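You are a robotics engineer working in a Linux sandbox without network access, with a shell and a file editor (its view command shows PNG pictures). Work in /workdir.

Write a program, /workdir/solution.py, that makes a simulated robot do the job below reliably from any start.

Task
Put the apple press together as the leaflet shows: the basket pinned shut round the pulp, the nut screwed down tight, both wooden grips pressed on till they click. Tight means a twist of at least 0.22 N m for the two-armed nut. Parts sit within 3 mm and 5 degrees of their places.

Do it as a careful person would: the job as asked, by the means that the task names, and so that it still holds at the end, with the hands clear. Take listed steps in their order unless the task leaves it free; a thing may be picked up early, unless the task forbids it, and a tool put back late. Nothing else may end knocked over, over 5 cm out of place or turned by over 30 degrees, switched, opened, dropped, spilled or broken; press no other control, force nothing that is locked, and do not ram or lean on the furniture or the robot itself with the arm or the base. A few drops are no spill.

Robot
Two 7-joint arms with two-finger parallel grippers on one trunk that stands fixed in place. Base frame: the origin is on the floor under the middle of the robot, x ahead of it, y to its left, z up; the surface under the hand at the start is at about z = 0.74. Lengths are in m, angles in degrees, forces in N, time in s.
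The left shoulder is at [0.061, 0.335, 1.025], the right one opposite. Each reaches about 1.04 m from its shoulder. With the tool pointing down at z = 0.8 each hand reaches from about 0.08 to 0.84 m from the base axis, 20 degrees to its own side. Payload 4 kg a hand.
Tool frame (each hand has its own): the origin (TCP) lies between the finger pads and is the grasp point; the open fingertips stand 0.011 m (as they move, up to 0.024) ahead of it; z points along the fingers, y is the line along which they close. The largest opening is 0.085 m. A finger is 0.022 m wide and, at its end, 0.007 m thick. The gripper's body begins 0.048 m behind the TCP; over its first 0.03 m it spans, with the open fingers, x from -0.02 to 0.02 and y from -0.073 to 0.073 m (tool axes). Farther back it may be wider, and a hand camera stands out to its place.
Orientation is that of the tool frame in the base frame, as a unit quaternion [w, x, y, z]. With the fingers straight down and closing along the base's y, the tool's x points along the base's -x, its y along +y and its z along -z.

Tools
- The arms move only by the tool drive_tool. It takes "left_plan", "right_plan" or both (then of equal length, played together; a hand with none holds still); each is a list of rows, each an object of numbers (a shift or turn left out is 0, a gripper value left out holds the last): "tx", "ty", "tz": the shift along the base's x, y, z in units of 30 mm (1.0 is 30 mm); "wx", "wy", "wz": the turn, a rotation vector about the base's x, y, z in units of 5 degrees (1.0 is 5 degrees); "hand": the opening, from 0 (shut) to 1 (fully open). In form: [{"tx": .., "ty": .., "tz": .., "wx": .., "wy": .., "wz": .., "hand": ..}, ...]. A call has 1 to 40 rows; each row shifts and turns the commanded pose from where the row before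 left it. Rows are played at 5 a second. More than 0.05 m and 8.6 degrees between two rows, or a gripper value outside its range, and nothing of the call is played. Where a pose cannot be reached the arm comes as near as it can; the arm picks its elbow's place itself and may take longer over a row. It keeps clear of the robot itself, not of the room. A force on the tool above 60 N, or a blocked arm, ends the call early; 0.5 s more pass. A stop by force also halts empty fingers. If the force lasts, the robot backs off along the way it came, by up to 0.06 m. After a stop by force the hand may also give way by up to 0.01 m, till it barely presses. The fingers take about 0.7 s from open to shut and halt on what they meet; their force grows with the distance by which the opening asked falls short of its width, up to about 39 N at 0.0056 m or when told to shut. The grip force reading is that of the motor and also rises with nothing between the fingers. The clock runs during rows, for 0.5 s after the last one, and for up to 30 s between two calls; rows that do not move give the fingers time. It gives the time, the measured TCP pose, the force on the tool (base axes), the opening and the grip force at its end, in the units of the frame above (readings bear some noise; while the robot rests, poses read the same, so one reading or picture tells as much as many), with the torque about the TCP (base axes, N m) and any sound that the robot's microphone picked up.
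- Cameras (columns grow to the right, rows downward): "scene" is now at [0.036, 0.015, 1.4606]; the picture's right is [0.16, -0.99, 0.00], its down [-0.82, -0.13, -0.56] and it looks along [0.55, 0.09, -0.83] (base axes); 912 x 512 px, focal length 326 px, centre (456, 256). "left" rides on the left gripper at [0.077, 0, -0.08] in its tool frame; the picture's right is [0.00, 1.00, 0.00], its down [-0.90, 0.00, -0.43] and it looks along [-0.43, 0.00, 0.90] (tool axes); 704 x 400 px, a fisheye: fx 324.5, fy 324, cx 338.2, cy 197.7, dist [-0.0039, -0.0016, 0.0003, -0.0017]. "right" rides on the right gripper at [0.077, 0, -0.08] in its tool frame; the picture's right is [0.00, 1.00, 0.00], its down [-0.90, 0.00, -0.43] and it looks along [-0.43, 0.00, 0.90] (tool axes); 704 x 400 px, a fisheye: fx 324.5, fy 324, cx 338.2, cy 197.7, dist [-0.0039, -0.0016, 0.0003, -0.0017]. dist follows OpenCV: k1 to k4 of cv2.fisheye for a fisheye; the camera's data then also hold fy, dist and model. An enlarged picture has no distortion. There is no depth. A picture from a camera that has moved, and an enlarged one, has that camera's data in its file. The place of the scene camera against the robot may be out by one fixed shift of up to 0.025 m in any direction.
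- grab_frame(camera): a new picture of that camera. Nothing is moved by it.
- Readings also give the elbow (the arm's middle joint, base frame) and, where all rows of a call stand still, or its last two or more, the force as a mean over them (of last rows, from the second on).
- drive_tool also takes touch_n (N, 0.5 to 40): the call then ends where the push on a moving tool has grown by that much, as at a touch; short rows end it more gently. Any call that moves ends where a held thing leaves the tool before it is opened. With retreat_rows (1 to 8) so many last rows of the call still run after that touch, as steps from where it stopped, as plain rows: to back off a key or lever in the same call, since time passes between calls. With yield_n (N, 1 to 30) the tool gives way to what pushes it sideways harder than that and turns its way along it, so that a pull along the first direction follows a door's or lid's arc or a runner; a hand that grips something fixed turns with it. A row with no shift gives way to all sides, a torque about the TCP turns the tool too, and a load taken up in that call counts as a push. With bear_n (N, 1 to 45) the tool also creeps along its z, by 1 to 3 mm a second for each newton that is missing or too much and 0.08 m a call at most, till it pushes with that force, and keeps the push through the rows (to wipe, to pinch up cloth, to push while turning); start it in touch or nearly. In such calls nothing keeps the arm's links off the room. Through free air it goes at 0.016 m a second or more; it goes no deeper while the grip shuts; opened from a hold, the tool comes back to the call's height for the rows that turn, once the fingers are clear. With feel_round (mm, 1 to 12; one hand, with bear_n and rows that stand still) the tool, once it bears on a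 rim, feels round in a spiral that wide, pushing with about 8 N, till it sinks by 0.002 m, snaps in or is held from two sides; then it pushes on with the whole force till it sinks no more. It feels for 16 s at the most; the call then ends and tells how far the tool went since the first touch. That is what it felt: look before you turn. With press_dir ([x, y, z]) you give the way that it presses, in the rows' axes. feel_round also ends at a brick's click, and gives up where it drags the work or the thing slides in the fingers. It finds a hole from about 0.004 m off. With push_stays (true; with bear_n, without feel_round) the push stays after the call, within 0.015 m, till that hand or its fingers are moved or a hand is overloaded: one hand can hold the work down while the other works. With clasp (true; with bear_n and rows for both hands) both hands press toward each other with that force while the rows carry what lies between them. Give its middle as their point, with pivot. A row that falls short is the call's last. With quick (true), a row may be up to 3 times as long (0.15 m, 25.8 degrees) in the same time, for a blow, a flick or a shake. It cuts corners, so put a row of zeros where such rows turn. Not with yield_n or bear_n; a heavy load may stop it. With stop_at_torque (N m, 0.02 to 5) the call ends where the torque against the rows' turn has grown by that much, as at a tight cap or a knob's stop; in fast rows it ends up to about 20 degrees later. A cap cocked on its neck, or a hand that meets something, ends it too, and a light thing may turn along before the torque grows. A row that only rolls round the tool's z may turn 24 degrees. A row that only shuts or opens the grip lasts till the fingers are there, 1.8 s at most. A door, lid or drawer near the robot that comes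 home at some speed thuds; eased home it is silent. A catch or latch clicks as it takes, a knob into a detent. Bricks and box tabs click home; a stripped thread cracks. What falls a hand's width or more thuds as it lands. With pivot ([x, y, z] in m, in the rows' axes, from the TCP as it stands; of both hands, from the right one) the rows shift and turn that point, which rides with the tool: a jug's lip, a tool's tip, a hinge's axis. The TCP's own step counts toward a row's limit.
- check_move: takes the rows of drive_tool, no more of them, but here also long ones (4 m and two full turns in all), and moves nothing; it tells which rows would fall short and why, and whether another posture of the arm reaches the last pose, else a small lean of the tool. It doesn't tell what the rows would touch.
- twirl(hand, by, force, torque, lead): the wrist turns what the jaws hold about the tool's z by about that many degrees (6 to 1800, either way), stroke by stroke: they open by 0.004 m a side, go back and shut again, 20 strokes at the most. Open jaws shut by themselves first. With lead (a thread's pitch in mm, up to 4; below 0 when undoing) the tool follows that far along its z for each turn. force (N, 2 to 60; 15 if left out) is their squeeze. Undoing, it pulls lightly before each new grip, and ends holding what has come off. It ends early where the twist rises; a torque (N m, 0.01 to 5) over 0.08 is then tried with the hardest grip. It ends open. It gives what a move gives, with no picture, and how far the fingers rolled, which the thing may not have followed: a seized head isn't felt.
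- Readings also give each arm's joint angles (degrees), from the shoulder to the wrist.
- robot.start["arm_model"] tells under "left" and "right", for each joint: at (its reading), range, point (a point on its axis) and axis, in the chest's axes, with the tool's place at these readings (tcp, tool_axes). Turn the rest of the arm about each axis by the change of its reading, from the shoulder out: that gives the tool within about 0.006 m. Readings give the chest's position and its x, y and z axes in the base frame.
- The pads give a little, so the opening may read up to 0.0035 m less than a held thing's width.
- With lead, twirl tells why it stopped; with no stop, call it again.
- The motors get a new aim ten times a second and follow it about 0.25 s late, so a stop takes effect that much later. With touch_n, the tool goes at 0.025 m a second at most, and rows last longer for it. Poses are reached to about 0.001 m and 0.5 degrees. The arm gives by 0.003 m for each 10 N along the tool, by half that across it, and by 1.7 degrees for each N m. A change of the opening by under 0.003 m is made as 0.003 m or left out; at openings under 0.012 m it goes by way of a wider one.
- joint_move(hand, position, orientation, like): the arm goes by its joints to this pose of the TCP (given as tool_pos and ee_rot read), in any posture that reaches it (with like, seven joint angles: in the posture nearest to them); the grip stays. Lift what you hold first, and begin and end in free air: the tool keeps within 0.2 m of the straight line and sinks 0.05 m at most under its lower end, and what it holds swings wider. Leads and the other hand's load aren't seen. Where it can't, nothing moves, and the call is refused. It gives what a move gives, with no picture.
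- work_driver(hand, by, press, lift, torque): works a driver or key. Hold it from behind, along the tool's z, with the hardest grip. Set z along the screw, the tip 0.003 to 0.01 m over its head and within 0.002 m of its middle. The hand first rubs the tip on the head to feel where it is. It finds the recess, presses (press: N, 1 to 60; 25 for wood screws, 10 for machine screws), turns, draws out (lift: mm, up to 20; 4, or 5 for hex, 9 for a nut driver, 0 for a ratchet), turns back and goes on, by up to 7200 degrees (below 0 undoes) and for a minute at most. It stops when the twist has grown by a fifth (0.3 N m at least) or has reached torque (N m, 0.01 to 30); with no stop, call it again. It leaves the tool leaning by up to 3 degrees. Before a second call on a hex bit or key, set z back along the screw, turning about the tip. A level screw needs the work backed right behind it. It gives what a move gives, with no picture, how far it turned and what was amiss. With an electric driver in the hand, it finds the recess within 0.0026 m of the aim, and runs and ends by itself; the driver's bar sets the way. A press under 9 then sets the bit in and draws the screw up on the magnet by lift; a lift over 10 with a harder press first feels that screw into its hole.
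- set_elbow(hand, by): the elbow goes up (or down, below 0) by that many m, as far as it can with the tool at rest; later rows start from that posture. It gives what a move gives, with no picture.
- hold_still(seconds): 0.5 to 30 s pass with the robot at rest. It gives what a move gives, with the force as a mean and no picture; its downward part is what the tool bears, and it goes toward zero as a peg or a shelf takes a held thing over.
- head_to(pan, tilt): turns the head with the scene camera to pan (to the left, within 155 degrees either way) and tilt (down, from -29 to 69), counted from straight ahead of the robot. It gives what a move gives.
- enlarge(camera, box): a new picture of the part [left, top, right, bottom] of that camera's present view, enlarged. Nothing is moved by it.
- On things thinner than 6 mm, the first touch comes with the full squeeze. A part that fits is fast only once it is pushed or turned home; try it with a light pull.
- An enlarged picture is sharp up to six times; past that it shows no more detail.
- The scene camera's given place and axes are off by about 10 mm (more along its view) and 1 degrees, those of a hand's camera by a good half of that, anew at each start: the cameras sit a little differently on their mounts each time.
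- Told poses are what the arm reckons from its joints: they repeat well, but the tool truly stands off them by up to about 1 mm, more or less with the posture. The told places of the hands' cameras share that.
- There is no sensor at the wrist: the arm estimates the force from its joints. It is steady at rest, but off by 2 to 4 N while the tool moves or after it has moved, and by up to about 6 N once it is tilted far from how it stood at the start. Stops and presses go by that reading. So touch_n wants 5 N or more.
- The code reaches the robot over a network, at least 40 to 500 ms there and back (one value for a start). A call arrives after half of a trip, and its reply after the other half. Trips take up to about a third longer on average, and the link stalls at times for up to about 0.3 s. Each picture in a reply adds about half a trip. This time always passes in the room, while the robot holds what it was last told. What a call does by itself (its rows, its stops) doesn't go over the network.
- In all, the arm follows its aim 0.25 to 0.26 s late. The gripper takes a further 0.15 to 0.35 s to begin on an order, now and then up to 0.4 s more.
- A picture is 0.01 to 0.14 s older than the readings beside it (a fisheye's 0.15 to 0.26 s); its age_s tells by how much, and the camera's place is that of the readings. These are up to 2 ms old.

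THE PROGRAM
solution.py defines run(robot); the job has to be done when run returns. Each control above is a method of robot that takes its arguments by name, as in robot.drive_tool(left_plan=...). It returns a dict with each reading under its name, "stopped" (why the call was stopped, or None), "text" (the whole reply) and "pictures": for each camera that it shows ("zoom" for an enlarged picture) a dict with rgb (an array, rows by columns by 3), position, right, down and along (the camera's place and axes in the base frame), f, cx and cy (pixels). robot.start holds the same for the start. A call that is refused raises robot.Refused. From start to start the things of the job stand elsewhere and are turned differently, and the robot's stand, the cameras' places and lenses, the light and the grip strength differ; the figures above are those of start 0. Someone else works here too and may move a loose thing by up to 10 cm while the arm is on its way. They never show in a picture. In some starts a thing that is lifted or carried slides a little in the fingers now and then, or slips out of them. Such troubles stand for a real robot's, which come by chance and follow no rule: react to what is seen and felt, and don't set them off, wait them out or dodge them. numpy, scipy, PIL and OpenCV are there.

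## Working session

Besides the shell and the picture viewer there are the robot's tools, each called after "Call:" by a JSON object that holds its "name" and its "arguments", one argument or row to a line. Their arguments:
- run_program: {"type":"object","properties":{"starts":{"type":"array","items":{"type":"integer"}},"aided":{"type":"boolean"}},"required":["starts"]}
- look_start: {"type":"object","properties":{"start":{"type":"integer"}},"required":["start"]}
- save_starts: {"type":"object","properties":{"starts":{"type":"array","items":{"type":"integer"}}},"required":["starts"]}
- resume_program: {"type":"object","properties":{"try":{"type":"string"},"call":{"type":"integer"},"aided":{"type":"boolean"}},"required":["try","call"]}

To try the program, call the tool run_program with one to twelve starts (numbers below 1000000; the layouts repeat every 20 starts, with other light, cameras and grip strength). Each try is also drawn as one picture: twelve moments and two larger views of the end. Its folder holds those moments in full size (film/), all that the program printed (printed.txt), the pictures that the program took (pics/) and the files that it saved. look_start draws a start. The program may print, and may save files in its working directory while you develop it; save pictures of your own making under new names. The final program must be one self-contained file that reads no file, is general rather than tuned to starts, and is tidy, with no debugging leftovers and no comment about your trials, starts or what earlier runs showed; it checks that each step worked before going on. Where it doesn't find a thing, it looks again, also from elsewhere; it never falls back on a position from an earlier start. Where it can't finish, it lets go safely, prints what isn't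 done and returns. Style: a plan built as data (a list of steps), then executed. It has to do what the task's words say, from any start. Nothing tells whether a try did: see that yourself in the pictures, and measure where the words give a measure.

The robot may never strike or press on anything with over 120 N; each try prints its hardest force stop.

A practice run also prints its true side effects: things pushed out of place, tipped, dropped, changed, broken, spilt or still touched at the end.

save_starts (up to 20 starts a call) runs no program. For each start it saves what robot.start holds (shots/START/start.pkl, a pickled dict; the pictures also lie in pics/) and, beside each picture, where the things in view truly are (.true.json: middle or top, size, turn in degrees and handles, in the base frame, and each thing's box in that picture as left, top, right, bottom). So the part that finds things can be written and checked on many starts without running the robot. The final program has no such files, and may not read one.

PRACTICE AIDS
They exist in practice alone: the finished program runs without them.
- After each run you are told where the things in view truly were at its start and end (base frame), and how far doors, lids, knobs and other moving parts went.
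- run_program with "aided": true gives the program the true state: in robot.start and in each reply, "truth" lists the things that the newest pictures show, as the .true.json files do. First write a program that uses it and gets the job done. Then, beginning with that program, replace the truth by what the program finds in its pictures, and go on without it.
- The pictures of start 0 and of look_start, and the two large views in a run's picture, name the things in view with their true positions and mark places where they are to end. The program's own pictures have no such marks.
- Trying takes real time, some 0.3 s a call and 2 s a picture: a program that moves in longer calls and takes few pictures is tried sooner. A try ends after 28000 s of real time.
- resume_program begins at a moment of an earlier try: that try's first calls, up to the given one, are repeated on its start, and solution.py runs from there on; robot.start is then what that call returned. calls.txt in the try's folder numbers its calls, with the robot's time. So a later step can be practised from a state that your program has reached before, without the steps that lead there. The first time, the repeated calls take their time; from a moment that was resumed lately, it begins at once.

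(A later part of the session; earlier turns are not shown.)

Call:
{"name": "run_program", "arguments": {
  "starts": [1,2,3,5,6,7,8,10,13,15,16,19],
  "aided": true
}}

```text
start 1: the program ran to its end; ended at 404 s after 206 calls; force stops 0; side effects: none; picture: runs/034_start1/film.png
truly, at the start (base frame, m): iron press pan middle [0.433, 0.087, 0.83], turned -92.0 degrees; basket half with black eyes middle [0.586, 0.322, 0.783], turned -106.0 degrees; basket half with red eyes middle [0.359, 0.367, 0.783], turned 106.0 degrees; pressing disc middle [0.591, -0.087, 0.756], turned -90.0 degrees; thick steel washer middle [0.411, -0.263, 0.744], turned -121.0 degrees; brass-headed pin middle [0.47, 0.403, 0.771], turned -105.0 degrees; dark spacer block middle [0.454, -0.056, 0.747], turned -81.0 degrees; brass-headed pin middle [0.445, 0.514, 0.771], turned -105.0 degrees; dark spacer block middle [0.396, -0.136, 0.747], turned -78.0 degrees; two-armed nut middle [0.314, -0.128, 0.76], turned -82.0 degrees; wooden grip middle [0.649, -0.19, 0.761], turned -107.0 degrees; wooden grip middle [0.476, -0.255, 0.761], turned -65.0 degrees; pin holder middle [0.47, 0.403, 0.758], turned -105.0 degrees
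truly, at the end (base frame, m): iron press pan middle [0.433, 0.087, 0.83], turned -92.0 degrees; basket half with black eyes middle [0.474, 0.086, 0.813], turned -92.0 degrees; basket half with red eyes middle [0.418, 0.088, 0.813], turned 89.0 degrees; pressing disc middle [0.591, -0.087, 0.756], turned -90.0 degrees; thick steel washer middle [0.411, -0.263, 0.744], turned -121.0 degrees; brass-headed pin middle [0.444, 0.006, 0.838], turned 130.0 degrees; dark spacer block middle [0.454, -0.056, 0.747], turned -81.0 degrees; brass-headed pin middle [0.448, 0.167, 0.838], turned 81.0 degrees; dark spacer block middle [0.396, -0.136, 0.747], turned -78.0 degrees; two-armed nut middle [0.314, -0.128, 0.76], turned -82.0 degrees; wooden grip middle [0.649, -0.19, 0.761], turned -107.0 degrees; wooden grip middle [0.476, -0.255, 0.761], turned -65.0 degrees; pin holder middle [0.47, 0.403, 0.758], turned -105.0 degrees; leaflet middle [0.811, 0.093, 0.873], turned -76.0 degrees
Setback: the first pin slipped out of the fingers.
OK pin one side of the basket
Setback: the second pin slipped out of the fingers.
Setback: the second pin slipped out of the fingers.
OK pin the other side of the basket

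start 2: the program ran to its end; ended at 632 s after 276 calls; force stops 0; side effects: none; picture: runs/034_start2/film.png
truly, at the start (base frame, m): iron press pan middle [0.419, 0.096, 0.83], turned -65.0 degrees; basket half with black eyes middle [0.553, 0.342, 0.783], turned -84.0 degrees; basket half with red eyes middle [0.44, 0.334, 0.783], turned 87.0 degrees; pressing disc middle [0.547, -0.102, 0.756], turned -87.0 degrees; thick steel washer middle [0.396, -0.259, 0.744], turned -102.0 degrees; brass-headed pin middle [0.455, 0.513, 0.771], turned -96.0 degrees; dark spacer block middle [0.45, -0.07, 0.747], turned -90.0 degrees; brass-headed pin middle [0.676, 0.402, 0.771], turned -99.0 degrees; dark spacer block middle [0.449, -0.168, 0.747], turned -97.0 degrees; two-armed nut middle [0.369, -0.123, 0.76], turned -110.0 degrees; wooden grip middle [0.622, -0.225, 0.761], turned -78.0 degrees; wooden grip middle [0.667, -0.278, 0.761], turned -53.0 degrees; leaflet middle [0.739, 0.125, 0.873], turned -91.0 degrees
truly, at the end (base frame, m): iron press pan middle [0.419, 0.096, 0.83], turned -65.0 degrees; basket half with black eyes middle [0.457, 0.113, 0.813], turned -65.0 degrees; basket half with red eyes middle [0.405, 0.09, 0.813], turned 115.0 degrees; pressing disc middle [0.547, -0.102, 0.756], turned -87.0 degrees; thick steel washer middle [0.396, -0.259, 0.744], turned -102.0 degrees; brass-headed pin middle [0.406, -0.095, 0.747], turned 19.0 degrees; dark spacer block middle [0.451, -0.066, 0.747], turned -91.0 degrees; brass-headed pin middle [0.397, 0.173, 0.838], turned -78.0 degrees; dark spacer block middle [0.449, -0.168, 0.747], turned -97.0 degrees; two-armed nut middle [0.369, -0.123, 0.76], turned -110.0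 degrees; wooden grip middle [0.622, -0.225, 0.761], turned -78.0 degrees; wooden grip middle [0.667, -0.278, 0.761], turned -53.0 degrees; leaflet middle [0.739, 0.125, 0.873], turned -91.0 degrees; pin holder middle [0.675, 0.401, 0.758], turned -99.0 degrees
Setback: the first pin slipped out of the fingers.
Setback: the fingers can't get at the first pin.
Setback: the fingers can't get at the first pin.
Setback: the fingers can't get at the first pin.
Setback: the fingers can't get at the first pin.
Setback: the fingers can't get at the first pin.
FAILED pin one side of the basket
Setback: the second pin slipped out of the fingers.
Setback: the second pin slipped out of the fingers.
OK pin the other side of the basket

start 3: the program ran to its end; ended at 537 s after 251 calls; force stops 0; side effects: none; picture: runs/034_start3/film.png
truly, at the start (base frame, m): iron press pan middle [0.537, 0.101, 0.83], turned -106.0 degrees; basket half with black eyes middle [0.517, 0.34, 0.783], turned -91.0 degrees; basket half with red eyes middle [0.352, 0.274, 0.783], turned 87.0 degrees; pressing disc middle [0.62, -0.103, 0.756], turned -109.0 degrees; thick steel washer middle [0.47, -0.239, 0.744], turned -57.0 degrees; brass-headed pin middle [0.412, 0.478, 0.771], turned -53.0 degrees; dark spacer block middle [0.489, -0.062, 0.747], turned -72.0 degrees; brass-headed pin middle [0.627, 0.366, 0.771], turned -85.0 degrees; dark spacer block middle [0.405, -0.107, 0.747], turned -68.0 degrees; two-armed nut middle [0.329, -0.134, 0.76], turned -93.0 degrees; wooden grip middle [0.54, -0.207, 0.761], turned -107.0 degrees; wooden grip middle [0.492, -0.167, 0.761], turned -54.0 degrees; pin holder middle [0.627, 0.366, 0.758], turned -85.0 degrees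; leaflet middle [0.837, 0.069, 0.873], turned -94.0 degrees; pin holder middle [0.412, 0.478, 0.758], turned -53.0 degrees
truly, at the end (base frame, m): iron press pan middle [0.537, 0.101, 0.83], turned -106.0 degrees; basket half with black eyes middle [0.578, 0.091, 0.813], turned -106.0 degrees; basket half with red eyes middle [0.524, 0.104, 0.813], turned 74.0 degrees; pressing disc middle [0.62, -0.103, 0.756], turned -109.0 degrees; thick steel washer middle [0.47, -0.239, 0.744], turned -57.0 degrees; brass-headed pin middle [0.572, 0.175, 0.838], turned -19.0 degrees; dark spacer block middle [0.489, -0.062, 0.747], turned -72.0 degrees; brass-headed pin middle [0.562, 0.185, 0.787], turned 100.0 degrees; dark spacer block middle [0.405, -0.107, 0.747], turned -68.0 degrees; two-armed nut middle [0.329, -0.134, 0.76], turned -93.0 degrees; wooden grip middle [0.54, -0.207, 0.761], turned -107.0 degrees; wooden grip middle [0.492, -0.167, 0.761], turned -54.0 degrees; leaflet middle [0.837, 0.069, 0.873], turned -94.0 degrees; pin holder middle [0.627, 0.366, 0.758], turned -85.0 degrees
Setback: the first pin slipped out of the fingers.
Setback: the left arm was stopped on its way.
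Setback: the left arm was stopped on its way.
Setback: the left arm was stopped on its way.
Setback: the left arm was stopped on its way.
Setback: the left arm was stopped on its way.
FAILED pin one side of the basket
Setback: the second pin slipped out of the fingers.
OK pin the other side of the basket

start 5: the program ran to its end; ended at 1320 s after 617 calls; force stops 0; side effects: none; picture: runs/034_start5/film.png
truly, at the start (base frame, m): iron press pan middle [0.508, 0.085, 0.83], turned -86.0 degrees; basket half with black eyes middle [0.58, 0.302, 0.783], turned -101.0 degrees; basket half with red eyes middle [0.381, 0.332, 0.783], turned 61.0 degrees; pressing disc middle [0.543, -0.143, 0.756], turned -90.0 degrees; thick steel washer middle [0.425, -0.266, 0.744], turned -86.0 degrees; brass-headed pin middle [0.369, 0.473, 0.771], turned -77.0 degrees; dark spacer block middle [0.442, -0.062, 0.747], turned -101.0 degrees; brass-headed pin middle [0.553, 0.504, 0.771], turned -109.0 degrees; dark spacer block middle [0.398, -0.149, 0.747], turned -76.0 degrees; two-armed nut middle [0.302, -0.066, 0.76], turned -99.0 degrees; wooden grip middle [0.667, -0.198, 0.761], turned -85.0 degrees; wooden grip middle [0.476, -0.243, 0.761], turned -122.0 degrees
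truly, at the end (base frame, m): iron press pan middle [0.508, 0.085, 0.83], turned -86.0 degrees; basket half with black eyes middle [0.55, 0.088, 0.813], turned -85.0 degrees; basket half with red eyes middle [0.493, 0.084, 0.813], turned 93.0 degrees; pressing disc middle [0.543, -0.143, 0.756], turned -90.0 degrees; thick steel washer middle [0.425, -0.266, 0.744], turned -86.0 degrees; brass-headed pin middle [0.558, 0.091, 0.837], turned -151.0 degrees; dark spacer block middle [0.442, -0.062, 0.747], turned -101.0 degrees; brass-headed pin middle [0.528, 0.015, 0.839], turned 115.0 degrees; dark spacer block middle [0.398, -0.149, 0.747], turned -76.0 degrees; two-armed nut middle [0.302, -0.066, 0.76], turned -99.0 degrees; wooden grip middle [0.667, -0.198, 0.761], turned -85.0 degrees; wooden grip middle [0.476, -0.243, 0.761], turned -122.0 degrees; pin holder middle [0.369, 0.473, 0.758], turned -77.0 degrees; leaflet middle [0.807, 0.191, 0.873], turned -104.0 degrees; pin holder middle [0.553, 0.504, 0.758], turned -109.0 degrees
Setback: the first pin slipped out of the fingers.
Setback: the first pin is nowhere to be seen.
Setback: the first pin is nowhere to be seen.
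Setback: given up.
Setback: given up.
Setback: given up.
FAILED pin one side of the basket
Setback: the second pin slipped out of the fingers.
Setback: the second pin is nowhere to be seen.
Setback: the second pin is nowhere to be seen.
Setback: given up.
Setback: given up.
Setback: given up.
FAILED pin the other side of the basket

start 6: the program ran to its end; ended at 249 s after 117 calls; force stops 0; side effects: none; picture: runs/034_start6/film.png
truly, at the start (base frame, m): iron press pan middle [0.444, 0.064, 0.83], turned -88.0 degrees; basket half with black eyes middle [0.567, 0.305, 0.783], turned -93.0 degrees; basket half with red eyes middle [0.34, 0.278, 0.783], turned 85.0 degrees; pressing disc middle [0.569, -0.127, 0.756], turned -109.0 degrees; thick steel washer middle [0.436, -0.218, 0.744], turned -108.0 degrees; brass-headed pin middle [0.484, 0.428, 0.771], turned -89.0 degrees; dark spacer block middle [0.441, -0.073, 0.747], turned -97.0 degrees; brass-headed pin middle [0.417, 0.501, 0.771], turned -104.0 degrees; dark spacer block middle [0.433, -0.149, 0.747], turned -101.0 degrees; two-armed nut middle [0.359, -0.168, 0.76], turned -85.0 degrees; wooden grip middle [0.589, -0.259, 0.761], turned -118.0 degrees; wooden grip middle [0.497, -0.302, 0.761], turned -111.0 degrees; pin holder middle [0.484, 0.428, 0.758], turned -89.0 degrees; leaflet middle [0.798, 0.163, 0.873], turned -92.0 degrees; pin holder middle [0.417, 0.501, 0.758], turned -104.0 degrees
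truly, at the end (base frame, m): iron press pan middle [0.444, 0.064, 0.83], turned -88.0 degrees; basket half with black eyes middle [0.486, 0.065, 0.813], turned -89.0 degrees; basket half with red eyes middle [0.429, 0.063, 0.813], turned 92.0 degrees; pressing disc middle [0.569, -0.127, 0.756], turned -109.0 degrees; thick steel washer middle [0.436, -0.218, 0.744], turned -108.0 degrees; brass-headed pin middle [0.459, -0.016, 0.838], turned -164.0 degrees; dark spacer block middle [0.441, -0.073, 0.747], turned -97.0 degrees; brass-headed pin middle [0.455, 0.143, 0.838], turned 153.0 degrees; dark spacer block middle [0.433, -0.149, 0.747], turned -101.0 degrees; two-armed nut middle [0.359, -0.168, 0.76], turned -85.0 degrees; wooden grip middle [0.589, -0.259, 0.761], turned -118.0 degrees; wooden grip middle [0.497, -0.302, 0.761], turned -111.0 degrees; leaflet middle [0.798, 0.163, 0.873], turned -92.0 degrees; pin holder middle [0.484, 0.428, 0.758], turned -89.0 degrees
Setback: the first pin slipped out of the fingers.
OK pin one side of the basket
Setback: the second pin slipped out of the fingers.
OK pin the other side of the basket

start 7: the program ran to its end; ended at 713 s after 335 calls; force stops 0; side effects: none; picture: runs/034_start7/film.png
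truly, at the start (base frame, m): iron press pan middle [0.505, 0.102, 0.83], turned -98.0 degrees; basket half with black eyes middle [0.589, 0.314, 0.783], turned -96.0 degrees; basket half with red eyes middle [0.377, 0.33, 0.783], turned 108.0 degrees; pressing disc middle [0.608, -0.125, 0.756], turned -102.0 degrees; thick steel washer middle [0.408, -0.234, 0.744], turned -82.0 degrees; brass-headed pin middle [0.398, 0.482, 0.771], turned -104.0 degrees; dark spacer block middle [0.474, -0.043, 0.747], turned -91.0 degrees; brass-headed pin middle [0.568, 0.529, 0.771], turned -74.0 degrees; dark spacer block middle [0.459, -0.152, 0.747], turned -86.0 degrees; two-armed nut middle [0.341, -0.096, 0.76], turned -87.0 degrees; wooden grip middle [0.485, -0.283, 0.761], turned -79.0 degrees; wooden grip middle [0.627, -0.272, 0.761], turned -128.0 degrees; leaflet middle [0.773, 0.173, 0.873], turned -84.0 degrees
truly, at the end (base frame, m): iron press pan middle [0.505, 0.102, 0.83], turned -98.0 degrees; basket half with black eyes middle [0.547, 0.096, 0.813], turned -97.0 degrees; basket half with red eyes middle [0.491, 0.103, 0.813], turned 82.0 degrees; pressing disc middle [0.608, -0.125, 0.756], turned -102.0 degrees; thick steel washer middle [0.408, -0.234, 0.744], turned -82.0 degrees; brass-headed pin middle [0.529, 0.178, 0.838], turned 169.0 degrees; dark spacer block middle [0.474, -0.043, 0.747], turned -91.0 degrees; brass-headed pin middle [0.511, 0.045, 0.85], turned -36.0 degrees; dark spacer block middle [0.459, -0.152, 0.747], turned -86.0 degrees; two-armed nut middle [0.341, -0.096, 0.76], turned -87.0 degrees; wooden grip middle [0.485, -0.283, 0.761], turned -79.0 degrees; wooden grip middle [0.627, -0.272, 0.761], turned -128.0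 degrees; leaflet middle [0.773, 0.173, 0.873], turned -84.0 degrees; pin holder middle [0.398, 0.482, 0.758], turned -104.0 degrees
Setback: the black-eyed half isn't where it was.
Setback: the first pin slipped out of the fingers.
Setback: the first pin slipped out of the fingers.
Setback: the first pin is nowhere to be seen.
Setback: the first pin is nowhere to be seen.
Setback: given up.
Setback: given up.
FAILED pin one side of the basket
Setback: the second pin slipped out of the fingers.
OK pin the other side of the basket

start 8: the program ran to its end; ended at 378 s after 212 calls; force stops 0; side effects: none; picture: runs/034_start8/film.png
truly, at the start (base frame, m): iron press pan middle [0.47, 0.122, 0.83], turned -91.0 degrees; basket half with black eyes middle [0.591, 0.351, 0.783], turned -86.0 degrees; basket half with red eyes middle [0.372, 0.319, 0.783], turned 95.0 degrees; pressing disc middle [0.545, -0.09, 0.756], turned -88.0 degrees; thick steel washer middle [0.419, -0.211, 0.744], turned -90.0 degrees; brass-headed pin middle [0.465, 0.526, 0.771], turned -121.0 degrees; dark spacer block middle [0.415, -0.062, 0.747], turned -74.0 degrees; brass-headed pin middle [0.553, 0.511, 0.771], turned -111.0 degrees; dark spacer block middle [0.435, -0.149, 0.747], turned -92.0 degrees; two-armed nut middle [0.293, -0.126, 0.76], turned -88.0 degrees; wooden grip middle [0.485, -0.275, 0.761], turned -105.0 degrees; wooden grip middle [0.548, -0.21, 0.761], turned -72.0 degrees; leaflet middle [0.772, -0.008, 0.873], turned -106.0 degrees
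truly, at the end (base frame, m): iron press pan middle [0.47, 0.122, 0.83], turned -91.0 degrees; basket half with black eyes middle [0.512, 0.12, 0.813], turned -91.0 degrees; basket half with red eyes middle [0.455, 0.121, 0.813], turned 88.0 degrees; pressing disc middle [0.545, -0.09, 0.756], turned -88.0 degrees; thick steel washer middle [0.419, -0.211, 0.744], turned -90.0 degrees; brass-headed pin middle [0.549, 0.196, 0.747], turned 88.0 degrees; dark spacer block middle [0.415, -0.062, 0.747], turned -74.0 degrees; brass-headed pin middle [0.482, 0.052, 0.84], turned -161.0 degrees; dark spacer block middle [0.435, -0.149, 0.747], turned -92.0 degrees; two-armed nut middle [0.293, -0.126, 0.76], turned -88.0 degrees; wooden grip middle [0.485, -0.275, 0.761], turned -105.0 degrees; wooden grip middle [0.548, -0.21, 0.761], turned -72.0 degrees; leaflet middle [0.772, -0.008, 0.873], turned -106.0 degrees; pin holder middle [0.553, 0.511, 0.758], turned -111.0 degrees; pin holder middle [0.465, 0.526, 0.758], turned -121.0 degrees
Setback: the first pin slipped out of the fingers.
OK pin one side of the basket
Setback: the second pin slipped out of the fingers.
Setback: the fingers can't get at the second pin.
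Setback: the fingers can't get at the second pin.
Setback: the fingers can't get at the second pin.
Setback: the fingers can't get at the second pin.
Setback: the fingers can't get at the second pin.
FAILED pin the other side of the basket

start 10: the program ran to its end; ended at 516 s after 264 calls; force stops 0; side effects: none; picture: runs/034_start10/film.png
truly, at the start (base frame, m): iron press pan middle [0.419, 0.083, 0.83], turned -79.0 degrees; basket half with black eyes middle [0.524, 0.339, 0.783], turned -76.0 degrees; basket half with red eyes middle [0.349, 0.343, 0.783], turned 104.0 degrees; pressing disc middle [0.567, -0.133, 0.756], turned -85.0 degrees; thick steel washer middle [0.442, -0.257, 0.744], turned -96.0 degrees; brass-headed pin middle [0.412, 0.515, 0.771], turned -100.0 degrees; dark spacer block middle [0.449, -0.075, 0.747], turned -87.0 degrees; brass-headed pin middle [0.585, 0.509, 0.771], turned -78.0 degrees; dark spacer block middle [0.455, -0.158, 0.747], turned -96.0 degrees; two-armed nut middle [0.357, -0.145, 0.76], turned -127.0 degrees; wooden grip middle [0.588, -0.238, 0.761], turned -65.0 degrees; wooden grip middle [0.555, -0.332, 0.761], turned -118.0 degrees
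truly, at the end (base frame, m): iron press pan middle [0.419, 0.083, 0.83], turned -79.0 degrees; basket half with black eyes middle [0.461, 0.091, 0.813], turned -79.0 degrees; basket half with red eyes middle [0.405, 0.079, 0.813], turned 101.0 degrees; pressing disc middle [0.567, -0.133, 0.756], turned -85.0 degrees; thick steel washer middle [0.442, -0.257, 0.744], turned -96.0 degrees; brass-headed pin middle [0.421, 0.164, 0.782], turned 113.0 degrees; dark spacer block middle [0.444, -0.076, 0.747], turned -86.0 degrees; brass-headed pin middle [0.468, -0.044, 0.747], turned -164.0 degrees; dark spacer block middle [0.455, -0.158, 0.747], turned -96.0 degrees; two-armed nut middle [0.357, -0.145, 0.76], turned -127.0 degrees; wooden grip middle [0.588, -0.238, 0.761], turned -65.0 degrees; wooden grip middle [0.555, -0.332, 0.761], turned -118.0 degrees; leaflet middle [0.794, 0.006, 0.873], turned -92.0 degrees; pin holder middle [0.412, 0.515, 0.758], turned -100.0 degrees; pin holder middle [0.585, 0.509, 0.758], turned -78.0 degrees
Setback: the first pin slipped out of the fingers.
Setback: the fingers can't get at the first pin.
Setback: the fingers missed the first pin.
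Setback: the fingers can't get at the first pin.
Setback: the first pin isn't where it was.
Setback: the fingers can't get at the first pin.
FAILED pin one side of the basket
Setback: the second pin slipped out of the fingers.
Setback: the fingers missed the second pin.
Setback: the fingers can't get at the second pin.
Setback: the fingers can't get at the second pin.
Setback: the fingers can't get at the second pin.
Setback: the fingers can't get at the second pin.
FAILED pin the other side of the basket

start 13: the program ran to its end; ended at 441 s after 209 calls; force stops 0; side effects: none; picture: runs/034_start13/film.png
truly, at the start (base frame, m): iron press pan middle [0.53, 0.089, 0.83], turned -93.0 degrees; basket half with black eyes middle [0.538, 0.343, 0.783], turned -113.0 degrees; basket half with red eyes middle [0.379, 0.351, 0.783], turned 86.0 degrees; pressing disc middle [0.562, -0.104, 0.756], turned -84.0 degrees; thick steel washer middle [0.4, -0.211, 0.744], turned -88.0 degrees; brass-headed pin middle [0.469, 0.515, 0.771], turned -118.0 degrees; dark spacer block middle [0.362, -0.021, 0.747], turned -100.0 degrees; brass-headed pin middle [0.656, 0.501, 0.771], turned -84.0 degrees; dark spacer block middle [0.399, -0.124, 0.747], turned -95.0 degrees; two-armed nut middle [0.325, -0.137, 0.76], turned -92.0 degrees; wooden grip middle [0.606, -0.235, 0.761], turned -76.0 degrees; wooden grip middle [0.654, -0.237, 0.761], turned -101.0 degrees
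truly, at the end (base frame, m): iron press pan middle [0.53, 0.089, 0.83], turned -93.0 degrees; basket half with black eyes middle [0.571, 0.086, 0.813], turned -93.0 degrees; basket half with red eyes middle [0.515, 0.09, 0.813], turned 87.0 degrees; pressing disc middle [0.562, -0.104, 0.756], turned -84.0 degrees; thick steel washer middle [0.4, -0.211, 0.744], turned -88.0 degrees; brass-headed pin middle [0.539, 0.008, 0.838], turned -98.0 degrees; dark spacer block middle [0.362, -0.021, 0.747], turned -100.0 degrees; brass-headed pin middle [0.547, 0.168, 0.838], turned 149.0 degrees; dark spacer block middle [0.399, -0.124, 0.747], turned -95.0 degrees; two-armed nut middle [0.325, -0.137, 0.76], turned -92.0 degrees; wooden grip middle [0.606, -0.235, 0.761], turned -76.0 degrees; wooden grip middle [0.654, -0.237, 0.761], turned -101.0 degrees; leaflet middle [0.787, 0.089, 0.873], turned -98.0 degrees
Setback: the first pin slipped out of the fingers.
Setback: the first pin slipped out of the fingers.
OK pin one side of the basket
Setback: the second pin slipped out of the fingers.
OK pin the other side of the basket

start 15: the program ran to its end; ended at 1088 s after 447 calls; force stops 0; side effects: none; picture: runs/034_start15/film.png
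truly, at the start (base frame, m): iron press pan middle [0.476, 0.099, 0.83], turned -117.0 degrees; basket half with black eyes middle [0.547, 0.337, 0.783], turned -81.0 degrees; basket half with red eyes middle [0.345, 0.354, 0.783], turned 89.0 degrees; pressing disc middle [0.604, -0.111, 0.756], turned -98.0 degrees; thick steel washer middle [0.371, -0.138, 0.744], turned -90.0 degrees; brass-headed pin middle [0.357, 0.516, 0.771], turned -73.0 degrees; dark spacer block middle [0.451, -0.081, 0.747], turned -83.0 degrees; brass-headed pin middle [0.448, 0.446, 0.771], turned -104.0 degrees; dark spacer block middle [0.476, -0.191, 0.747], turned -71.0 degrees; two-armed nut middle [0.294, -0.027, 0.76], turned -86.0 degrees; wooden grip middle [0.48, -0.269, 0.761], turned -121.0 degrees; wooden grip middle [0.632, -0.267, 0.761], turned -99.0 degrees
truly, at the end (base frame, m): iron press pan middle [0.479, 0.096, 0.83], turned -117.0 degrees; basket half with black eyes middle [0.516, 0.077, 0.813], turned -116.0 degrees; basket half with red eyes middle [0.466, 0.102, 0.813], turned 63.0 degrees; pressing disc middle [0.604, -0.111, 0.756], turned -98.0 degrees; thick steel washer middle [0.371, -0.138, 0.744], turned -90.0 degrees; brass-headed pin middle [0.526, 0.161, 0.838], turned -97.0 degrees; dark spacer block middle [0.451, -0.081, 0.747], turned -83.0 degrees; brass-headed pin middle [0.438, 0.15, 0.782], turned -68.0 degrees; dark spacer block middle [0.476, -0.191, 0.747], turned -71.0 degrees; two-armed nut middle [0.294, -0.027, 0.76], turned -86.0 degrees; wooden grip middle [0.48, -0.269, 0.761], turned -121.0 degrees; wooden grip middle [0.632, -0.267, 0.761], turned -99.0 degrees; leaflet middle [0.804, 0.217, 0.873], turned -81.0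 degrees
Setback: the first pin slipped out of the fingers.
Setback: the fingers missed the first pin.
Setback: the fingers missed the first pin.
Setback: the fingers missed the first pin.
Setback: the left arm was stopped on its way.
Setback: the fingers can't get at the first pin.
FAILED pin one side of the basket
Setback: the second pin slipped out of the fingers.
OK pin the other side of the basket

start 16: the program ran to its end; ended at 602 s after 311 calls; force stops 0; side effects: none; picture: runs/034_start16/film.png
truly, at the start (base frame, m): iron press pan middle [0.507, 0.12, 0.83], turned -92.0 degrees; basket half with black eyes middle [0.538, 0.331, 0.783], turned -96.0 degrees; basket half with red eyes middle [0.395, 0.342, 0.783], turned 76.0 degrees; pressing disc middle [0.567, -0.126, 0.756], turned -88.0 degrees; thick steel washer middle [0.374, -0.199, 0.744], turned -98.0 degrees; brass-headed pin middle [0.459, 0.506, 0.771], turned -101.0 degrees; dark spacer block middle [0.415, -0.023, 0.747], turned -119.0 degrees; brass-headed pin middle [0.592, 0.52, 0.771], turned -128.0 degrees; dark spacer block middle [0.45, -0.196, 0.747], turned -117.0 degrees; two-armed nut middle [0.302, -0.022, 0.76], turned -96.0 degrees; wooden grip middle [0.595, -0.23, 0.761], turned -114.0 degrees; wooden grip middle [0.584, -0.292, 0.761], turned -107.0 degrees; pin holder middle [0.459, 0.506, 0.758], turned -101.0 degrees; leaflet middle [0.768, 0.004, 0.873], turned -89.0 degrees; pin holder middle [0.592, 0.52, 0.758], turned -128.0 degrees
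truly, at the end (base frame, m): iron press pan middle [0.507, 0.12, 0.83], turned -92.0 degrees; basket half with black eyes middle [0.548, 0.12, 0.813], turned -92.0 degrees; basket half with red eyes middle [0.492, 0.121, 0.813], turned 88.0 degrees; pressing disc middle [0.567, -0.127, 0.756], turned -87.0 degrees; thick steel washer middle [0.374, -0.199, 0.744], turned -98.0 degrees; brass-headed pin middle [0.573, 0.203, 0.747], turned -135.0 degrees; dark spacer block middle [0.415, -0.023, 0.747], turned -119.0 degrees; brass-headed pin middle [0.522, 0.201, 0.838], turned 174.0 degrees; dark spacer block middle [0.45, -0.196, 0.747], turned -117.0 degrees; two-armed nut middle [0.302, -0.022, 0.76], turned -96.0 degrees; wooden grip middle [0.595, -0.23, 0.761], turned -114.0 degrees; wooden grip middle [0.584, -0.292, 0.761], turned -107.0 degrees; leaflet middle [0.776, 0.003, 0.873], turned -91.0 degrees; pin holder middle [0.459, 0.506, 0.758], turned -101.0 degrees
Setback: the first pin slipped out of the fingers.
Setback: the first pin slipped out of the fingers.
Setback: the left arm was stopped on its way.
Setback: the left arm was stopped on its way.
Setback: the left arm was stopped on its way.
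Setback: the left arm was stopped on its way.
FAILED pin one side of the basket
Setback: the second pin was dropped.
Setback: the fingers missed the second pin.
Setback: the fingers can't get at the second pin.
Setback: the fingers can't get at the second pin.
Setback: the left arm was stopped on its way.
OK pin the other side of the basket

start 19: the program ran to its end; ended at 546 s after 263 calls; force stops 0; side effects: none; picture: runs/034_start19/film.png
truly, at the start (base frame, m): iron press pan middle [0.475, 0.084, 0.83], turned -85.0 degrees; basket half with black eyes middle [0.518, 0.328, 0.783], turned -101.0 degrees; basket half with red eyes middle [0.393, 0.345, 0.783], turned 83.0 degrees; pressing disc middle [0.555, -0.097, 0.756], turned -96.0 degrees; thick steel washer middle [0.414, -0.27, 0.744], turned -105.0 degrees; brass-headed pin middle [0.448, 0.492, 0.771], turned -95.0 degrees; dark spacer block middle [0.375, -0.095, 0.747], turned -105.0 degrees; brass-headed pin middle [0.646, 0.476, 0.771], turned -106.0 degrees; dark spacer block middle [0.41, -0.175, 0.747], turned -69.0 degrees; two-armed nut middle [0.304, -0.116, 0.76], turned -87.0 degrees; wooden grip middle [0.655, -0.217, 0.761], turned -62.0 degrees; wooden grip middle [0.543, -0.207, 0.761], turned -64.0 degrees; leaflet middle [0.764, 0.217, 0.873], turned -91.0 degrees
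truly, at the end (base frame, m): iron press pan middle [0.475, 0.084, 0.83], turned -85.0 degrees; basket half with black eyes middle [0.517, 0.087, 0.813], turned -85.0 degrees; basket half with red eyes middle [0.46, 0.083, 0.813], turned 94.0 degrees; pressing disc middle [0.556, -0.098, 0.756], turned -97.0 degrees; thick steel washer middle [0.414, -0.27, 0.744], turned -105.0 degrees; brass-headed pin middle [0.58, -0.298, 0.747], turned -90.0 degrees; dark spacer block middle [0.375, -0.095, 0.747], turned -105.0 degrees; brass-headed pin middle [0.482, 0.165, 0.838], turned -100.0 degrees; dark spacer block middle [0.41, -0.175, 0.747], turned -69.0 degrees; two-armed nut middle [0.304, -0.116, 0.76], turned -87.0 degrees; wooden grip middle [0.655, -0.217, 0.761], turned -62.0 degrees; wooden grip middle [0.543, -0.207, 0.761], turned -64.0 degrees; leaflet middle [0.764, 0.217, 0.873], turned -91.0 degrees
Setback: the first pin slipped out of the fingers.
Setback: the first pin slipped out of the fingers.
Setback: the right arm was stopped on its way.
Setback: the right arm was stopped on its way.
Setback: the right arm was stopped on its way.
Setback: the right arm was stopped on its way.
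FAILED pin one side of the basket
Setback: the second pin slipped out of the fingers.
Setback: the second pin slipped out of the fingers.
OK pin the other side of the basket
```

```bash
cd /workdir; for s in 1 2 3 5 6 7 8 10 13 15 16 19; do echo "== $s"; awk '/CHAOS/{f=1} f' runs/034_start$s/log.txt | grep -E "CHAOS|TRUTH brass|SAY|> inspect|> plan|PERCHED" | sed 's/cpu.*//; s/SAY Setback: //; s/ *TRUTH brass-headed pin/ T/; s/   > / /; s/foot.*//; s/first pin/P1/; s/second pin/P2/' | cut -c1-100 | awk '{k=$0; sub(/^ *[0-9.]+/,"",k); if (k!=p) print; p=k}' | head -24; done
```

```text
== 1
 193.7 CHAOS P1 row 33 [441.   9. 894.] r 78
 202.6 T [444.   7. 838.] tilt 0 yaw 131.0 
 202.6 the P1 slipped out of the fingers.
 207.0 SAY OK pin one side of the basket
 207.0 plan P2 ('left', 'pitch 0', 'wrist -2', 'strain 0.02') 
 222.4 CHAOS P2 row 20 [446. 187. 894.] r 100
 229.4 T [434. 257. 747.] tilt 90 yaw -34.0 
 229.4 the P2 slipped out of the fingers.
 253.7 inspect P2 True [433.17 257.84 748.14] tilt 89 
 253.7 plan P2 None 
 253.7 plan P2 ('left', 'pitch 90', 'wrist 71', 'strain 0.09') 
 284.0 T [521. 280. 747.] tilt 90 yaw -74.0 
 304.5 inspect P2 True [520.83 281.42 748.43] tilt 89 
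 304.5 plan P2 ('right', 'pitch 30', 'wrist -39', 'strain 0.40') 
 327.0 CHAOS P2 row 28 [466. 186. 911.] r 102
 335.6 T [444. 236. 747.] tilt 90 yaw 165.0 
 335.6 the P2 slipped out of the fingers.
 366.1 inspect P2 True [443.83 236.65 747.28] tilt 89 
 366.1 plan P2 ('left', 'pitch 60', 'wrist 86', 'strain 0.12') 
 398.1 T [448. 167. 838.] tilt 0 yaw 81.0 
 404.1 SAY OK pin the other side of the basket
== 2
 257.4 CHAOS P1 row 33 [466.  28. 894.] r 80
 267.1 T [406. -95. 747.] tilt 90 yaw 19.0 
 267.1 the P1 slipped out of the fingers.
 302.2 inspect P1 True [406.14 -95.73 747.98] tilt 92 
 302.2 plan P1 None 
 302.2 the fingers can't get at the P1.
 327.5 inspect P1 True [405.64 -95.92 746.95] tilt 89 
 327.5 plan P1 None 
 327.5 the fingers can't get at the P1.
 352.9 inspect P1 True [406.   -95.82 747.38] tilt 91 
 352.9 plan P1 None 
 352.9 the fingers can't get at the P1.
 377.6 inspect P1 True [406.   -95.66 747.59] tilt 91 
 377.6 plan P1 None 
 377.6 the fingers can't get at the P1.
 400.0 inspect P1 True [405.97 -96.02 746.91] tilt 89 
 400.0 plan P1 None 
 400.0 the fingers can't get at the P1.
 400.0 SAY FAILED pin one side of the basket
 400.0 plan P2 ('left', 'pitch 0', 'wrist -11', 'strain 0.02') 
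 424.1 CHAOS P2 row 21 [398. 173. 894.] r 79
 431.3 T [387. 299. 747.] tilt 90 yaw -178.0 
 431.3 the P2 slipped out of the fingers.
 459.9 inspect P2 True [387.63 297.95 747.35] tilt 88 
== 3
 266.4 CHAOS P1 row 20 [485. 176. 898.] r 101
 272.9 T [499. 157. 797.] tilt 180 yaw -166.0 
 272.9 the P1 slipped out of the fingers.
 405.2 inspect P1 True [497.48 156.56 796.97] tilt 180 
 405.2 plan P1 None 
 405.2 plan P1 ('left', 'pitch 130', 'wrist -55', 'strain 0.05') 
 420.4 PERCHED PICK P1
 435.8 T [520. 282. 747.] tilt 90 yaw -74.0 
 440.1 the left arm was stopped on its way.
 444.4 SAY FAILED pin one side of the basket
 444.4 plan P2 ('left', 'pitch 0', 'wrist 1', 'strain 0.00') 
 459.8 CHAOS P2 row 13 [576. 191. 894.] r 98
 465.5 T [561. 185. 787.] tilt 115 yaw 99.0 
 465.5 the P2 slipped out of the fingers.
 493.4 inspect P2 True [518.   281.29 747.27] tilt 89 
 493.4 plan P2 ('left', 'pitch 60', 'wrist 24', 'strain 0.74') 
 527.4 T [572. 175. 838.] tilt 0 yaw -19.0 
 536.7 SAY OK pin the other side of the basket
== 5
 217.9 CHAOS P1 row 36 [526.   8. 894.] r 79
 227.7 T [528.  15. 839.] tilt 10 yaw 114.0 
 227.7 the P1 slipped out of the fingers.
 277.2 inspect P1 False [526.36   5.8  893.89] tilt 0 
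 459.3 the P1 is nowhere to be seen.
 508.7 inspect P1 False [526.36   5.8  893.89] tilt 0 
 700.0 the P1 is nowhere to be seen.
 707.6 given up.
 715.3 SAY FAILED pin one side of the basket
 715.3 plan P2 ('left', 'pitch 0', 'wrist 2', 'strain 0.24') 
 731.4 CHAOS P2 row 23 [514. 166. 894.] r 81
 738.5 T [558.  91. 837.] tilt 90 yaw -151.0 
 738.5 the P2 slipped out of the fingers.
 766.2 inspect P2 False [513.62 164.2  894.15] tilt 0 
1007.6 the P2 is nowhere to be seen.
1050.7 inspect P2 False [513.62 164.2  894.15] tilt 0 
1303.6 the P2 is nowhere to be seen.
1309.7 given up.
1319.8 SAY FAILED pin the other side of the basket
== 6
 205.7 CHAOS P1 row 33 [460. -16. 894.] r 79
 215.2 T [459. -16. 838.] tilt 0 yaw -164.0 
 215.2 the P1 slipped out of the fingers.
 219.6 SAY OK pin one side of the basket
 219.6 plan P2 ('left', 'pitch 0', 'wrist 7', 'strain 0.05') 
 236.1 CHAOS P2 row 24 [455. 141. 894.] r 79
 244.0 T [455. 143. 838.] tilt 0 yaw 153.0 
 244.0 the P2 slipped out of the fingers.
 248.5 SAY OK pin the other side of the basket
== 7
 258.7 CHAOS P1 row 20 [529. 201. 897.] r 101
 265.0 T [533. 226. 747.] tilt 90 yaw 170.0 
 265.0 the P1 slipped out of the fingers.
 284.3 inspect P1 True [533.4  226.51 747.29] tilt 90 
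 284.3 plan P1 None 
 284.3 plan P1 ('left', 'pitch 90', 'wrist 92', 'strain 0.16') 
 311.3 T [541. 298. 747.] tilt 90 yaw 91.0 
 332.6 inspect P1 True [541.73 299.17 746.82] tilt 90 
 332.6 plan P1 ('right', 'pitch 30', 'wrist -54', 'strain 1.29') 
 355.5 CHAOS P1 row 28 [551.   9. 919.] r 96
 364.0 T [511.  44. 850.] tilt 4 yaw -36.0 
 364.0 the P1 slipped out of the fingers.
 505.6 the P1 is nowhere to be seen.
 682.1 given up.
 685.6 SAY FAILED pin one side of the basket
 685.6 plan P2 ('left', 'pitch 0', 'wrist 9', 'strain 0.09') 
 701.5 CHAOS P2 row 24 [529. 181. 894.] r 81
 709.3 T [529. 178. 838.] tilt 0 yaw 169.0 
 709.3 the P2 slipped out of the fingers.
 713.2 SAY OK pin the other side of the basket
== 8
 211.3 CHAOS P1 row 35 [483.  42. 894.] r 79
 220.7 T [482.  52. 840.] tilt 22 yaw -161.0 
 220.7 the P1 slipped out of the fingers.
 225.2 SAY OK pin one side of the basket
 225.2 plan P2 ('left', 'pitch 0', 'wrist 4', 'strain 0.01') 
 241.4 CHAOS P2 row 19 [484. 222. 894.] r 99
 248.1 T [549. 196. 747.] tilt 90 yaw 88.0 
 248.1 the P2 slipped out of the fingers.
 294.5 inspect P2 True [549.61 196.61 747.46] tilt 89 
 294.5 plan P2 None 
 294.5 the fingers can't get at the P2.
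 312.4 inspect P2 True [549.2  196.34 746.6 ] tilt 88 
 312.4 plan P2 None 
 312.4 the fingers can't get at the P2.
 331.6 inspect P2 True [549.39 197.16 748.23] tilt 90 
 331.6 plan P2 None 
 331.6 the fingers can't get at the P2.
 350.8 inspect P2 True [549.44 196.34 747.45] tilt 90 
 350.8 plan P2 None 
 350.8 the fingers can't get at the P2.
 368.7 inspect P2 False [549.44 196.34 747.45] tilt 90 
 377.9 inspect P2 True [549.34 196.5  747.44] tilt 90 
 377.9 plan P2 None 
 377.9 the fingers can't get at the P2.
== 10
 211.2 CHAOS P1 row 33 [450.   6. 901.] r 80
 220.6 T [472. -41. 747.] tilt 90 yaw -160.0 
 220.6 the P1 slipped out of the fingers.
 248.3 inspect P1 True [472.66 -41.82 745.38] tilt 87 
 248.3 plan P1 None 
 248.3 the fingers can't get at the P1.
 276.4 inspect P1 True [472.63 -41.59 746.76] tilt 90 
 276.4 plan P1 None 
 276.4 plan P1 ('left', 'pitch 90', 'wrist -29', 'strain 0.13') 
 297.2 the fingers missed the P1.
 324.0 inspect P1 True [472.86 -41.42 746.02] tilt 89 
 324.0 plan P1 None 
 324.0 the fingers can't get at the P1.
 345.4 inspect P1 True [478.5  -53.32 765.74] tilt 160 
 345.4 plan P1 None 
 345.4 plan P1 ('right', 'pitch 90', 'wrist 63', 'strain 0.05') 
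 356.3 the P1 isn't where it was.
 373.8 inspect P1 True [472.68 -41.71 745.02] tilt 88 
 373.8 plan P1 None 
 373.8 the fingers can't get at the P1.
 373.8 SAY FAILED pin one side of the basket
 373.8 plan P2 ('left', 'pitch 0', 'wrist 9', 'strain 0.04') 
 396.0 CHAOS P2 row 21 [417. 180. 894.] r 97
 403.1 T [421. 164. 782.] tilt 102 yaw 113.0 
== 13
 211.2 CHAOS P1 row 37 [535.   7. 901.] r 82
 220.1 T [514.  36. 867.] tilt 68 yaw 89.0 
 220.1 the P1 slipped out of the fingers.
 222.8 T [371.  97. 747.] tilt 90 yaw -87.0 
 257.2 inspect P1 True [369.65  96.9  746.99] tilt 90 
 257.2 plan P1 ('right', 'pitch 60', 'wrist -53', 'strain 0.38') 
 280.7 CHAOS P1 row 13 [479.  37. 901.] r 81
 285.6 T [318.  34. 747.] tilt 90 yaw -32.0 
 285.6 the P1 slipped out of the fingers.
 309.9 inspect P1 True [316.33  33.82 746.94] tilt 89 
 309.9 plan P1 ('right', 'pitch 60', 'wrist 3', 'strain 0.22') 
 340.4 T [539.   8. 838.] tilt 0 yaw -98.0 
 347.0 SAY OK pin one side of the basket
 347.0 plan P2 ('left', 'pitch 0', 'wrist 4', 'strain 0.02') 
 367.8 CHAOS P2 row 24 [545. 166. 894.] r 79
 375.4 T [673. 339. 747.] tilt 90 yaw 124.0 
 375.4 the P2 slipped out of the fingers.
 402.6 inspect P2 True [671.77 339.23 747.  ] tilt 88 
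 402.6 plan P2 ('left', 'pitch 30', 'wrist 34', 'strain 0.02') 
 433.8 T [547. 168. 838.] tilt 0 yaw 149.0 
 441.0 SAY OK pin the other side of the basket
== 15
 255.9 CHAOS P1 row 17 [449. 187. 898.] r 101
 261.9 T [436. 154. 783.] tilt 102 yaw 170.0 
 261.9 the P1 slipped out of the fingers.
 402.6 inspect P1 True [434.97 154.24 782.78] tilt 102 
 402.6 plan P1 None 
 402.6 plan P1 ('left', 'pitch 90', 'wrist -34', 'strain 0.07') 
 423.0 the fingers missed the P1.
 559.5 inspect P1 True [435.03 153.93 781.64] tilt 100 
 559.5 plan P1 None 
 559.5 plan P1 ('left', 'pitch 90', 'wrist -34', 'strain 0.13') 
 575.9 the fingers missed the P1.
 712.6 inspect P1 True [434.99 154.08 782.46] tilt 102 
 712.6 plan P1 None 
 712.6 plan P1 ('left', 'pitch 90', 'wrist -120', 'strain 1.71') 
 737.3 T [438. 150. 782.] tilt 102 yaw -68.0 
 739.4 the fingers missed the P1.
 885.0 the left arm was stopped on its way.
1036.3 inspect P1 False [434.95 154.96 781.94] tilt 102 
1048.9 inspect P1 True [436.99 149.96 781.74] tilt 100 
1048.9 plan P1 None 
1048.9 the fingers can't get at the P1.
1048.9 SAY FAILED pin one side of the basket
1048.9 plan P2 ('left', 'pitch 0', 'wrist 8', 'strain 0.18') 
1074.0 CHAOS P2 row 25 [523. 166. 894.] r 80
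== 16
 214.1 CHAOS P1 row 34 [518.  41. 901.] r 78
 223.8 T [ 474. -101.  747.] tilt 90 yaw -62.0 
 223.8 the P1 slipped out of the fingers.
 254.2 inspect P1 True [ 474.59 -101.88  746.98] tilt 90 
 254.2 plan P1 None 
 254.2 plan P1 ('left', 'pitch 90', 'wrist -16', 'strain 0.02') 
 294.0 T [620. 281. 747.] tilt 90 yaw 90.0 
 319.2 inspect P1 True [620.52 280.43 747.12] tilt 88 
 319.2 plan P1 ('right', 'pitch 30', 'wrist -46', 'strain 1.43') 
 342.9 CHAOS P1 row 12 [599. 182. 919.] r 101
 347.7 T [639. 182. 747.] tilt 90 yaw 58.0 
 347.7 the P1 slipped out of the fingers.
 362.9 the left arm was stopped on its way.
 366.1 SAY FAILED pin one side of the basket
 366.1 plan P2 ('left', 'pitch 0', 'wrist 8', 'strain 0.01') 
 386.9 CHAOS P2 row 19 [519. 215. 894.] r 96
 392.3 T [519. 244. 766.] tilt 18 yaw -172.0 
 392.3 the P2 was dropped.
 395.8 T [573. 203. 747.] tilt 90 yaw -135.0 
 414.6 inspect P2 True [639.43 181.3  746.99] tilt 90 
 414.6 plan P2 None 
 414.6 plan P2 ('left', 'pitch 90', 'wrist -18', 'strain 0.05') 
 426.4 the fingers missed the P2.
 449.1 inspect P2 True [639.48 181.51 747.3 ] tilt 89 
== 19
 211.1 CHAOS P1 row 20 [479. 181. 897.] r 98
 214.2 T [476. 259. 747.] tilt 85 yaw -170.0 
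 214.2 the P1 slipped out of the fingers.
 217.4 T [477. 255. 747.] tilt 90 yaw -176.0 
 236.2 inspect P1 True [477.67 253.05 745.61] tilt 90 
 236.2 plan P1 ('left', 'pitch 45', 'wrist 101', 'strain 0.25') 
 254.3 CHAOS P1 row 26 [480.   5. 938.] r 79
 261.9 T [573. -72. 761.] tilt 90 yaw -149.0 
 261.9 the P1 slipped out of the fingers.
 401.4 inspect P1 True [572.36 -73.02 760.57] tilt 89 
 401.4 plan P1 None 
 401.4 plan P1 ('right', 'pitch 90', 'wrist 3', 'strain 0.36') 
 429.0 T [ 580. -298.  747.] tilt 90 yaw -90.0 
 451.7 inspect P1 True [ 579.29 -298.86  747.28] tilt 90 
 451.7 plan P1 ('right', 'pitch 45', 'wrist -5', 'strain 1.45') 
 459.7 the right arm was stopped on its way.
 459.7 plan P1 ('right', 'pitch 45', 'wrist -5', 'strain 1.45') 
 461.8 the right arm was stopped on its way.
 461.8 plan P1 ('right', 'pitch 45', 'wrist -5', 'strain 1.45') 
 463.8 the right arm was stopped on its way.
 463.8 plan P1 ('right', 'pitch 45', 'wrist -5', 'strain 1.45') 
 465.9 the right arm was stopped on its way.
 465.9 SAY FAILED pin one side of the basket
 465.9 plan P2 ('left', 'pitch 0', 'wrist -2', 'strain 0.01') 
```

```bash
cd /workdir; f() { awk -v a=$2 -v b=$3 '$1+0>=a && $1+0<=b' runs/034_start$1/log.txt | grep -v "  fit #" | cut -c1-${4:-330}; }; echo "== 3"; f 3 420 441.5; echo "== 16"; f 16 347 364.5; echo "== 19"; f 19 451 462
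```

```text
== 3
 420.4     #194 drive l [493.  173.5 821.5] yaw 104.3 lean 49.1 F [1.1, 4.0, 0.0] w 0.0059 j7 156.4  
 420.4   > see_load True [ 3.55 17.39  3.01] cpu 0.2
 420.4 PERCHED PICK first pin
 424.8     #196 drive l [472.7 197.  849.2] yaw 104.3 lean 49.0 F [1.7, 2.8, -3.4] w 0.0059 j7 153.7  
 431.1     #197 drive l [542.5 286.1 793.1] yaw -163.6 lean 40.3 F [-0.4, 3.4, -0.4] w 0.0059 j7 -1.7  
 434.4     #198 drive l [542.6 287.8 765.4] yaw -163.7 lean 40.6 F [-3.2, 3.8, 1.5] w 0.0059 j7 -1.7 {'touch_n': 6} ["stopped in row 12 (left hand): the force on the tool changed by as much as was asked; the commanded pose now lies on the row's line, as far along as t"]
 435.8       TRUTH brass-headed pin [520. 282. 747.] tilt 90 yaw -74.0 foot 0.74
 435.8     #199 drive l [542.7 287.7 765.4] yaw -163.6 lean 40.6 F [-2.7, 3.9, 0.3] w 0.018 j7 -1.6  
 437.6     #200 drive l [567.9 294.4 795.9] yaw -163.6 lean 40.6 F [-0.6, 3.2, -1.2] w 0.018 j7 -5.2  
 440.1     #201 drive l [568.6 294.5 883.5] yaw -163.7 lean 39.8 F [-0.5, 2.4, -0.6] w 0.018 j7 -19.3  ['left hand out of reach, approached as far as the arm can: row 3 (row 3: joint 6 at its end (1 is at the shoulder); short by 0.017 m and 1.0 degrees)']
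 440.1 SAY Setback: the left arm was stopped on its way.
 440.1 STEP set_on ('first pin',) 2 call 201
 441.1     #202 drive l [567.7 294.9 889.7] yaw -163.3 lean 39.6 F [-1.2, 2.7, -0.6] w 0.018 j7 -20.7  ['left hand out of reach, approached as far as the arm can: row 1 (row 1: joint 6 at its end (1 is at the shoulder); short by 0.014 m and 0.0 degrees)']
 441.1 SAY Setback: the left arm was stopped on its way.
 441.1 STEP set_on ('first pin',) 3 call 202
== 16
 347.7       TRUTH brass-headed pin [639. 182. 747.] tilt 90 yaw 58.0 foot 0.737
 347.7     #157 drive r [556.  146.7 963.2] yaw 155.9 lean 19.8 F [-0.3, 1.1, -0.2] w 0.0 j7 -94.1  ['heard: thud']
 347.7 SAY Setback: the first pin slipped out of the fingers.
 347.7 STEP set_on ('first pin',) 2 call 157
 353.0     #158 drive r [ 458.6 -480.4 1120.6] yaw 159.9 lean 0.2 F [-1.2, 1.4, 1.9] w 0.0 j7 -23.5  
 361.9     #159 drive l [ 513.1  193.4 1084.8] yaw 145.1 lean 13.2 F [-0.9, 1.1, -0.5] w 0.0851 j7 -167.9  
 362.9     #160 drive l [ 516.6  181.9 1084.7] yaw 153.4 lean 13.8 F [0.0, 1.6, -0.1] w 0.0851 j7 -175.3  ['left hand out of reach, approached as far as the arm can: row 2 (row 2: joint 5, 7 at its end (1 is at the shoulder); short by 0.01 m and 7.0 degrees)']
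 362.9 SAY Setback: the left arm was stopped on its way.
 362.9 STEP set_on ('first pin',) 3 call 160
 364.0     #161 drive l [ 516.6  182.1 1084.8] yaw 153.4 lean 13.9 F [0.0, 1.1, -0.2] w 0.0851 j7 -175.2  ['left hand out of reach, approached as far as the arm can: row 2 (row 2: joint 5, 7 at its end (1 is at the shoulder); short by 0.011 m and 7.0 degrees']
 364.0 SAY Setback: the left arm was stopped on its way.
 364.0 STEP set_on ('first pin',) 4 call 161
== 19
 451.7     #216 drive r [ 518.5 -377.   842.1] yaw -136.1 lean 42.7 F [2.7, 1.1, 1.5] w 0.0848 j7 26.0  
 451.7   > evidence first pin 0.93 q 0.95 score 0.97 share 1.00 tilt 90 [ 579. -299.  747.]  cpu 0.0
 451.7   > inspect first pin True [ 579.29 -298.86  747.28] tilt 90 cpu 1.3
 451.7   > plan first pin ('right', 'pitch 45', 'wrist -5', 'strain 1.45') cpu 0.1
 455.1     #218 drive r [ 518.6 -377.1  842.2] yaw -136.1 lean 42.7 F [2.7, 1.1, 1.2] w 0.0348 j7 25.9  
 459.7     #219 drive r [ 504.1 -306.   842.6] yaw -176.3 lean 43.7 F [1.5, 0.6, 1.0] w 0.0348 j7 -103.5  ['right hand out of reach, approached as far as the arm can: row 12 (row 12: joint 4 at its end (1 is at the shoulder); short by 0.008 m and 4.0 degrees']
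 459.7 SAY Setback: the right arm was stopped on its way.
 459.7 STEP set_on ('first pin',) 3 call 219
 459.7   > plan first pin ('right', 'pitch 45', 'wrist -5', 'strain 1.45') cpu 0.1
 460.6     #220 drive r [ 504.2 -306.1  842.6] yaw -176.3 lean 43.6 F [1.6, 0.6, 1.0] w 0.0348 j7 -103.4  
 461.8     #221 drive r [ 504.2 -304.2  842.5] yaw -177.3 lean 43.6 F [2.7, 1.1, 2.2] w 0.0348 j7 -104.9  ['right hand out of reach, approached as far as the arm can: row 2 (row 2: joint 4 at its end (1 is at the shoulder); short by 0.007 m and 4.0 degrees)']
 461.8 SAY Setback: the right arm was stopped on its way.
 461.8 STEP set_on ('first pin',) 4 call 221
 461.8   > plan first pin ('right', 'pitch 45', 'wrist -5', 'strain 1.45') cpu 0.1
```

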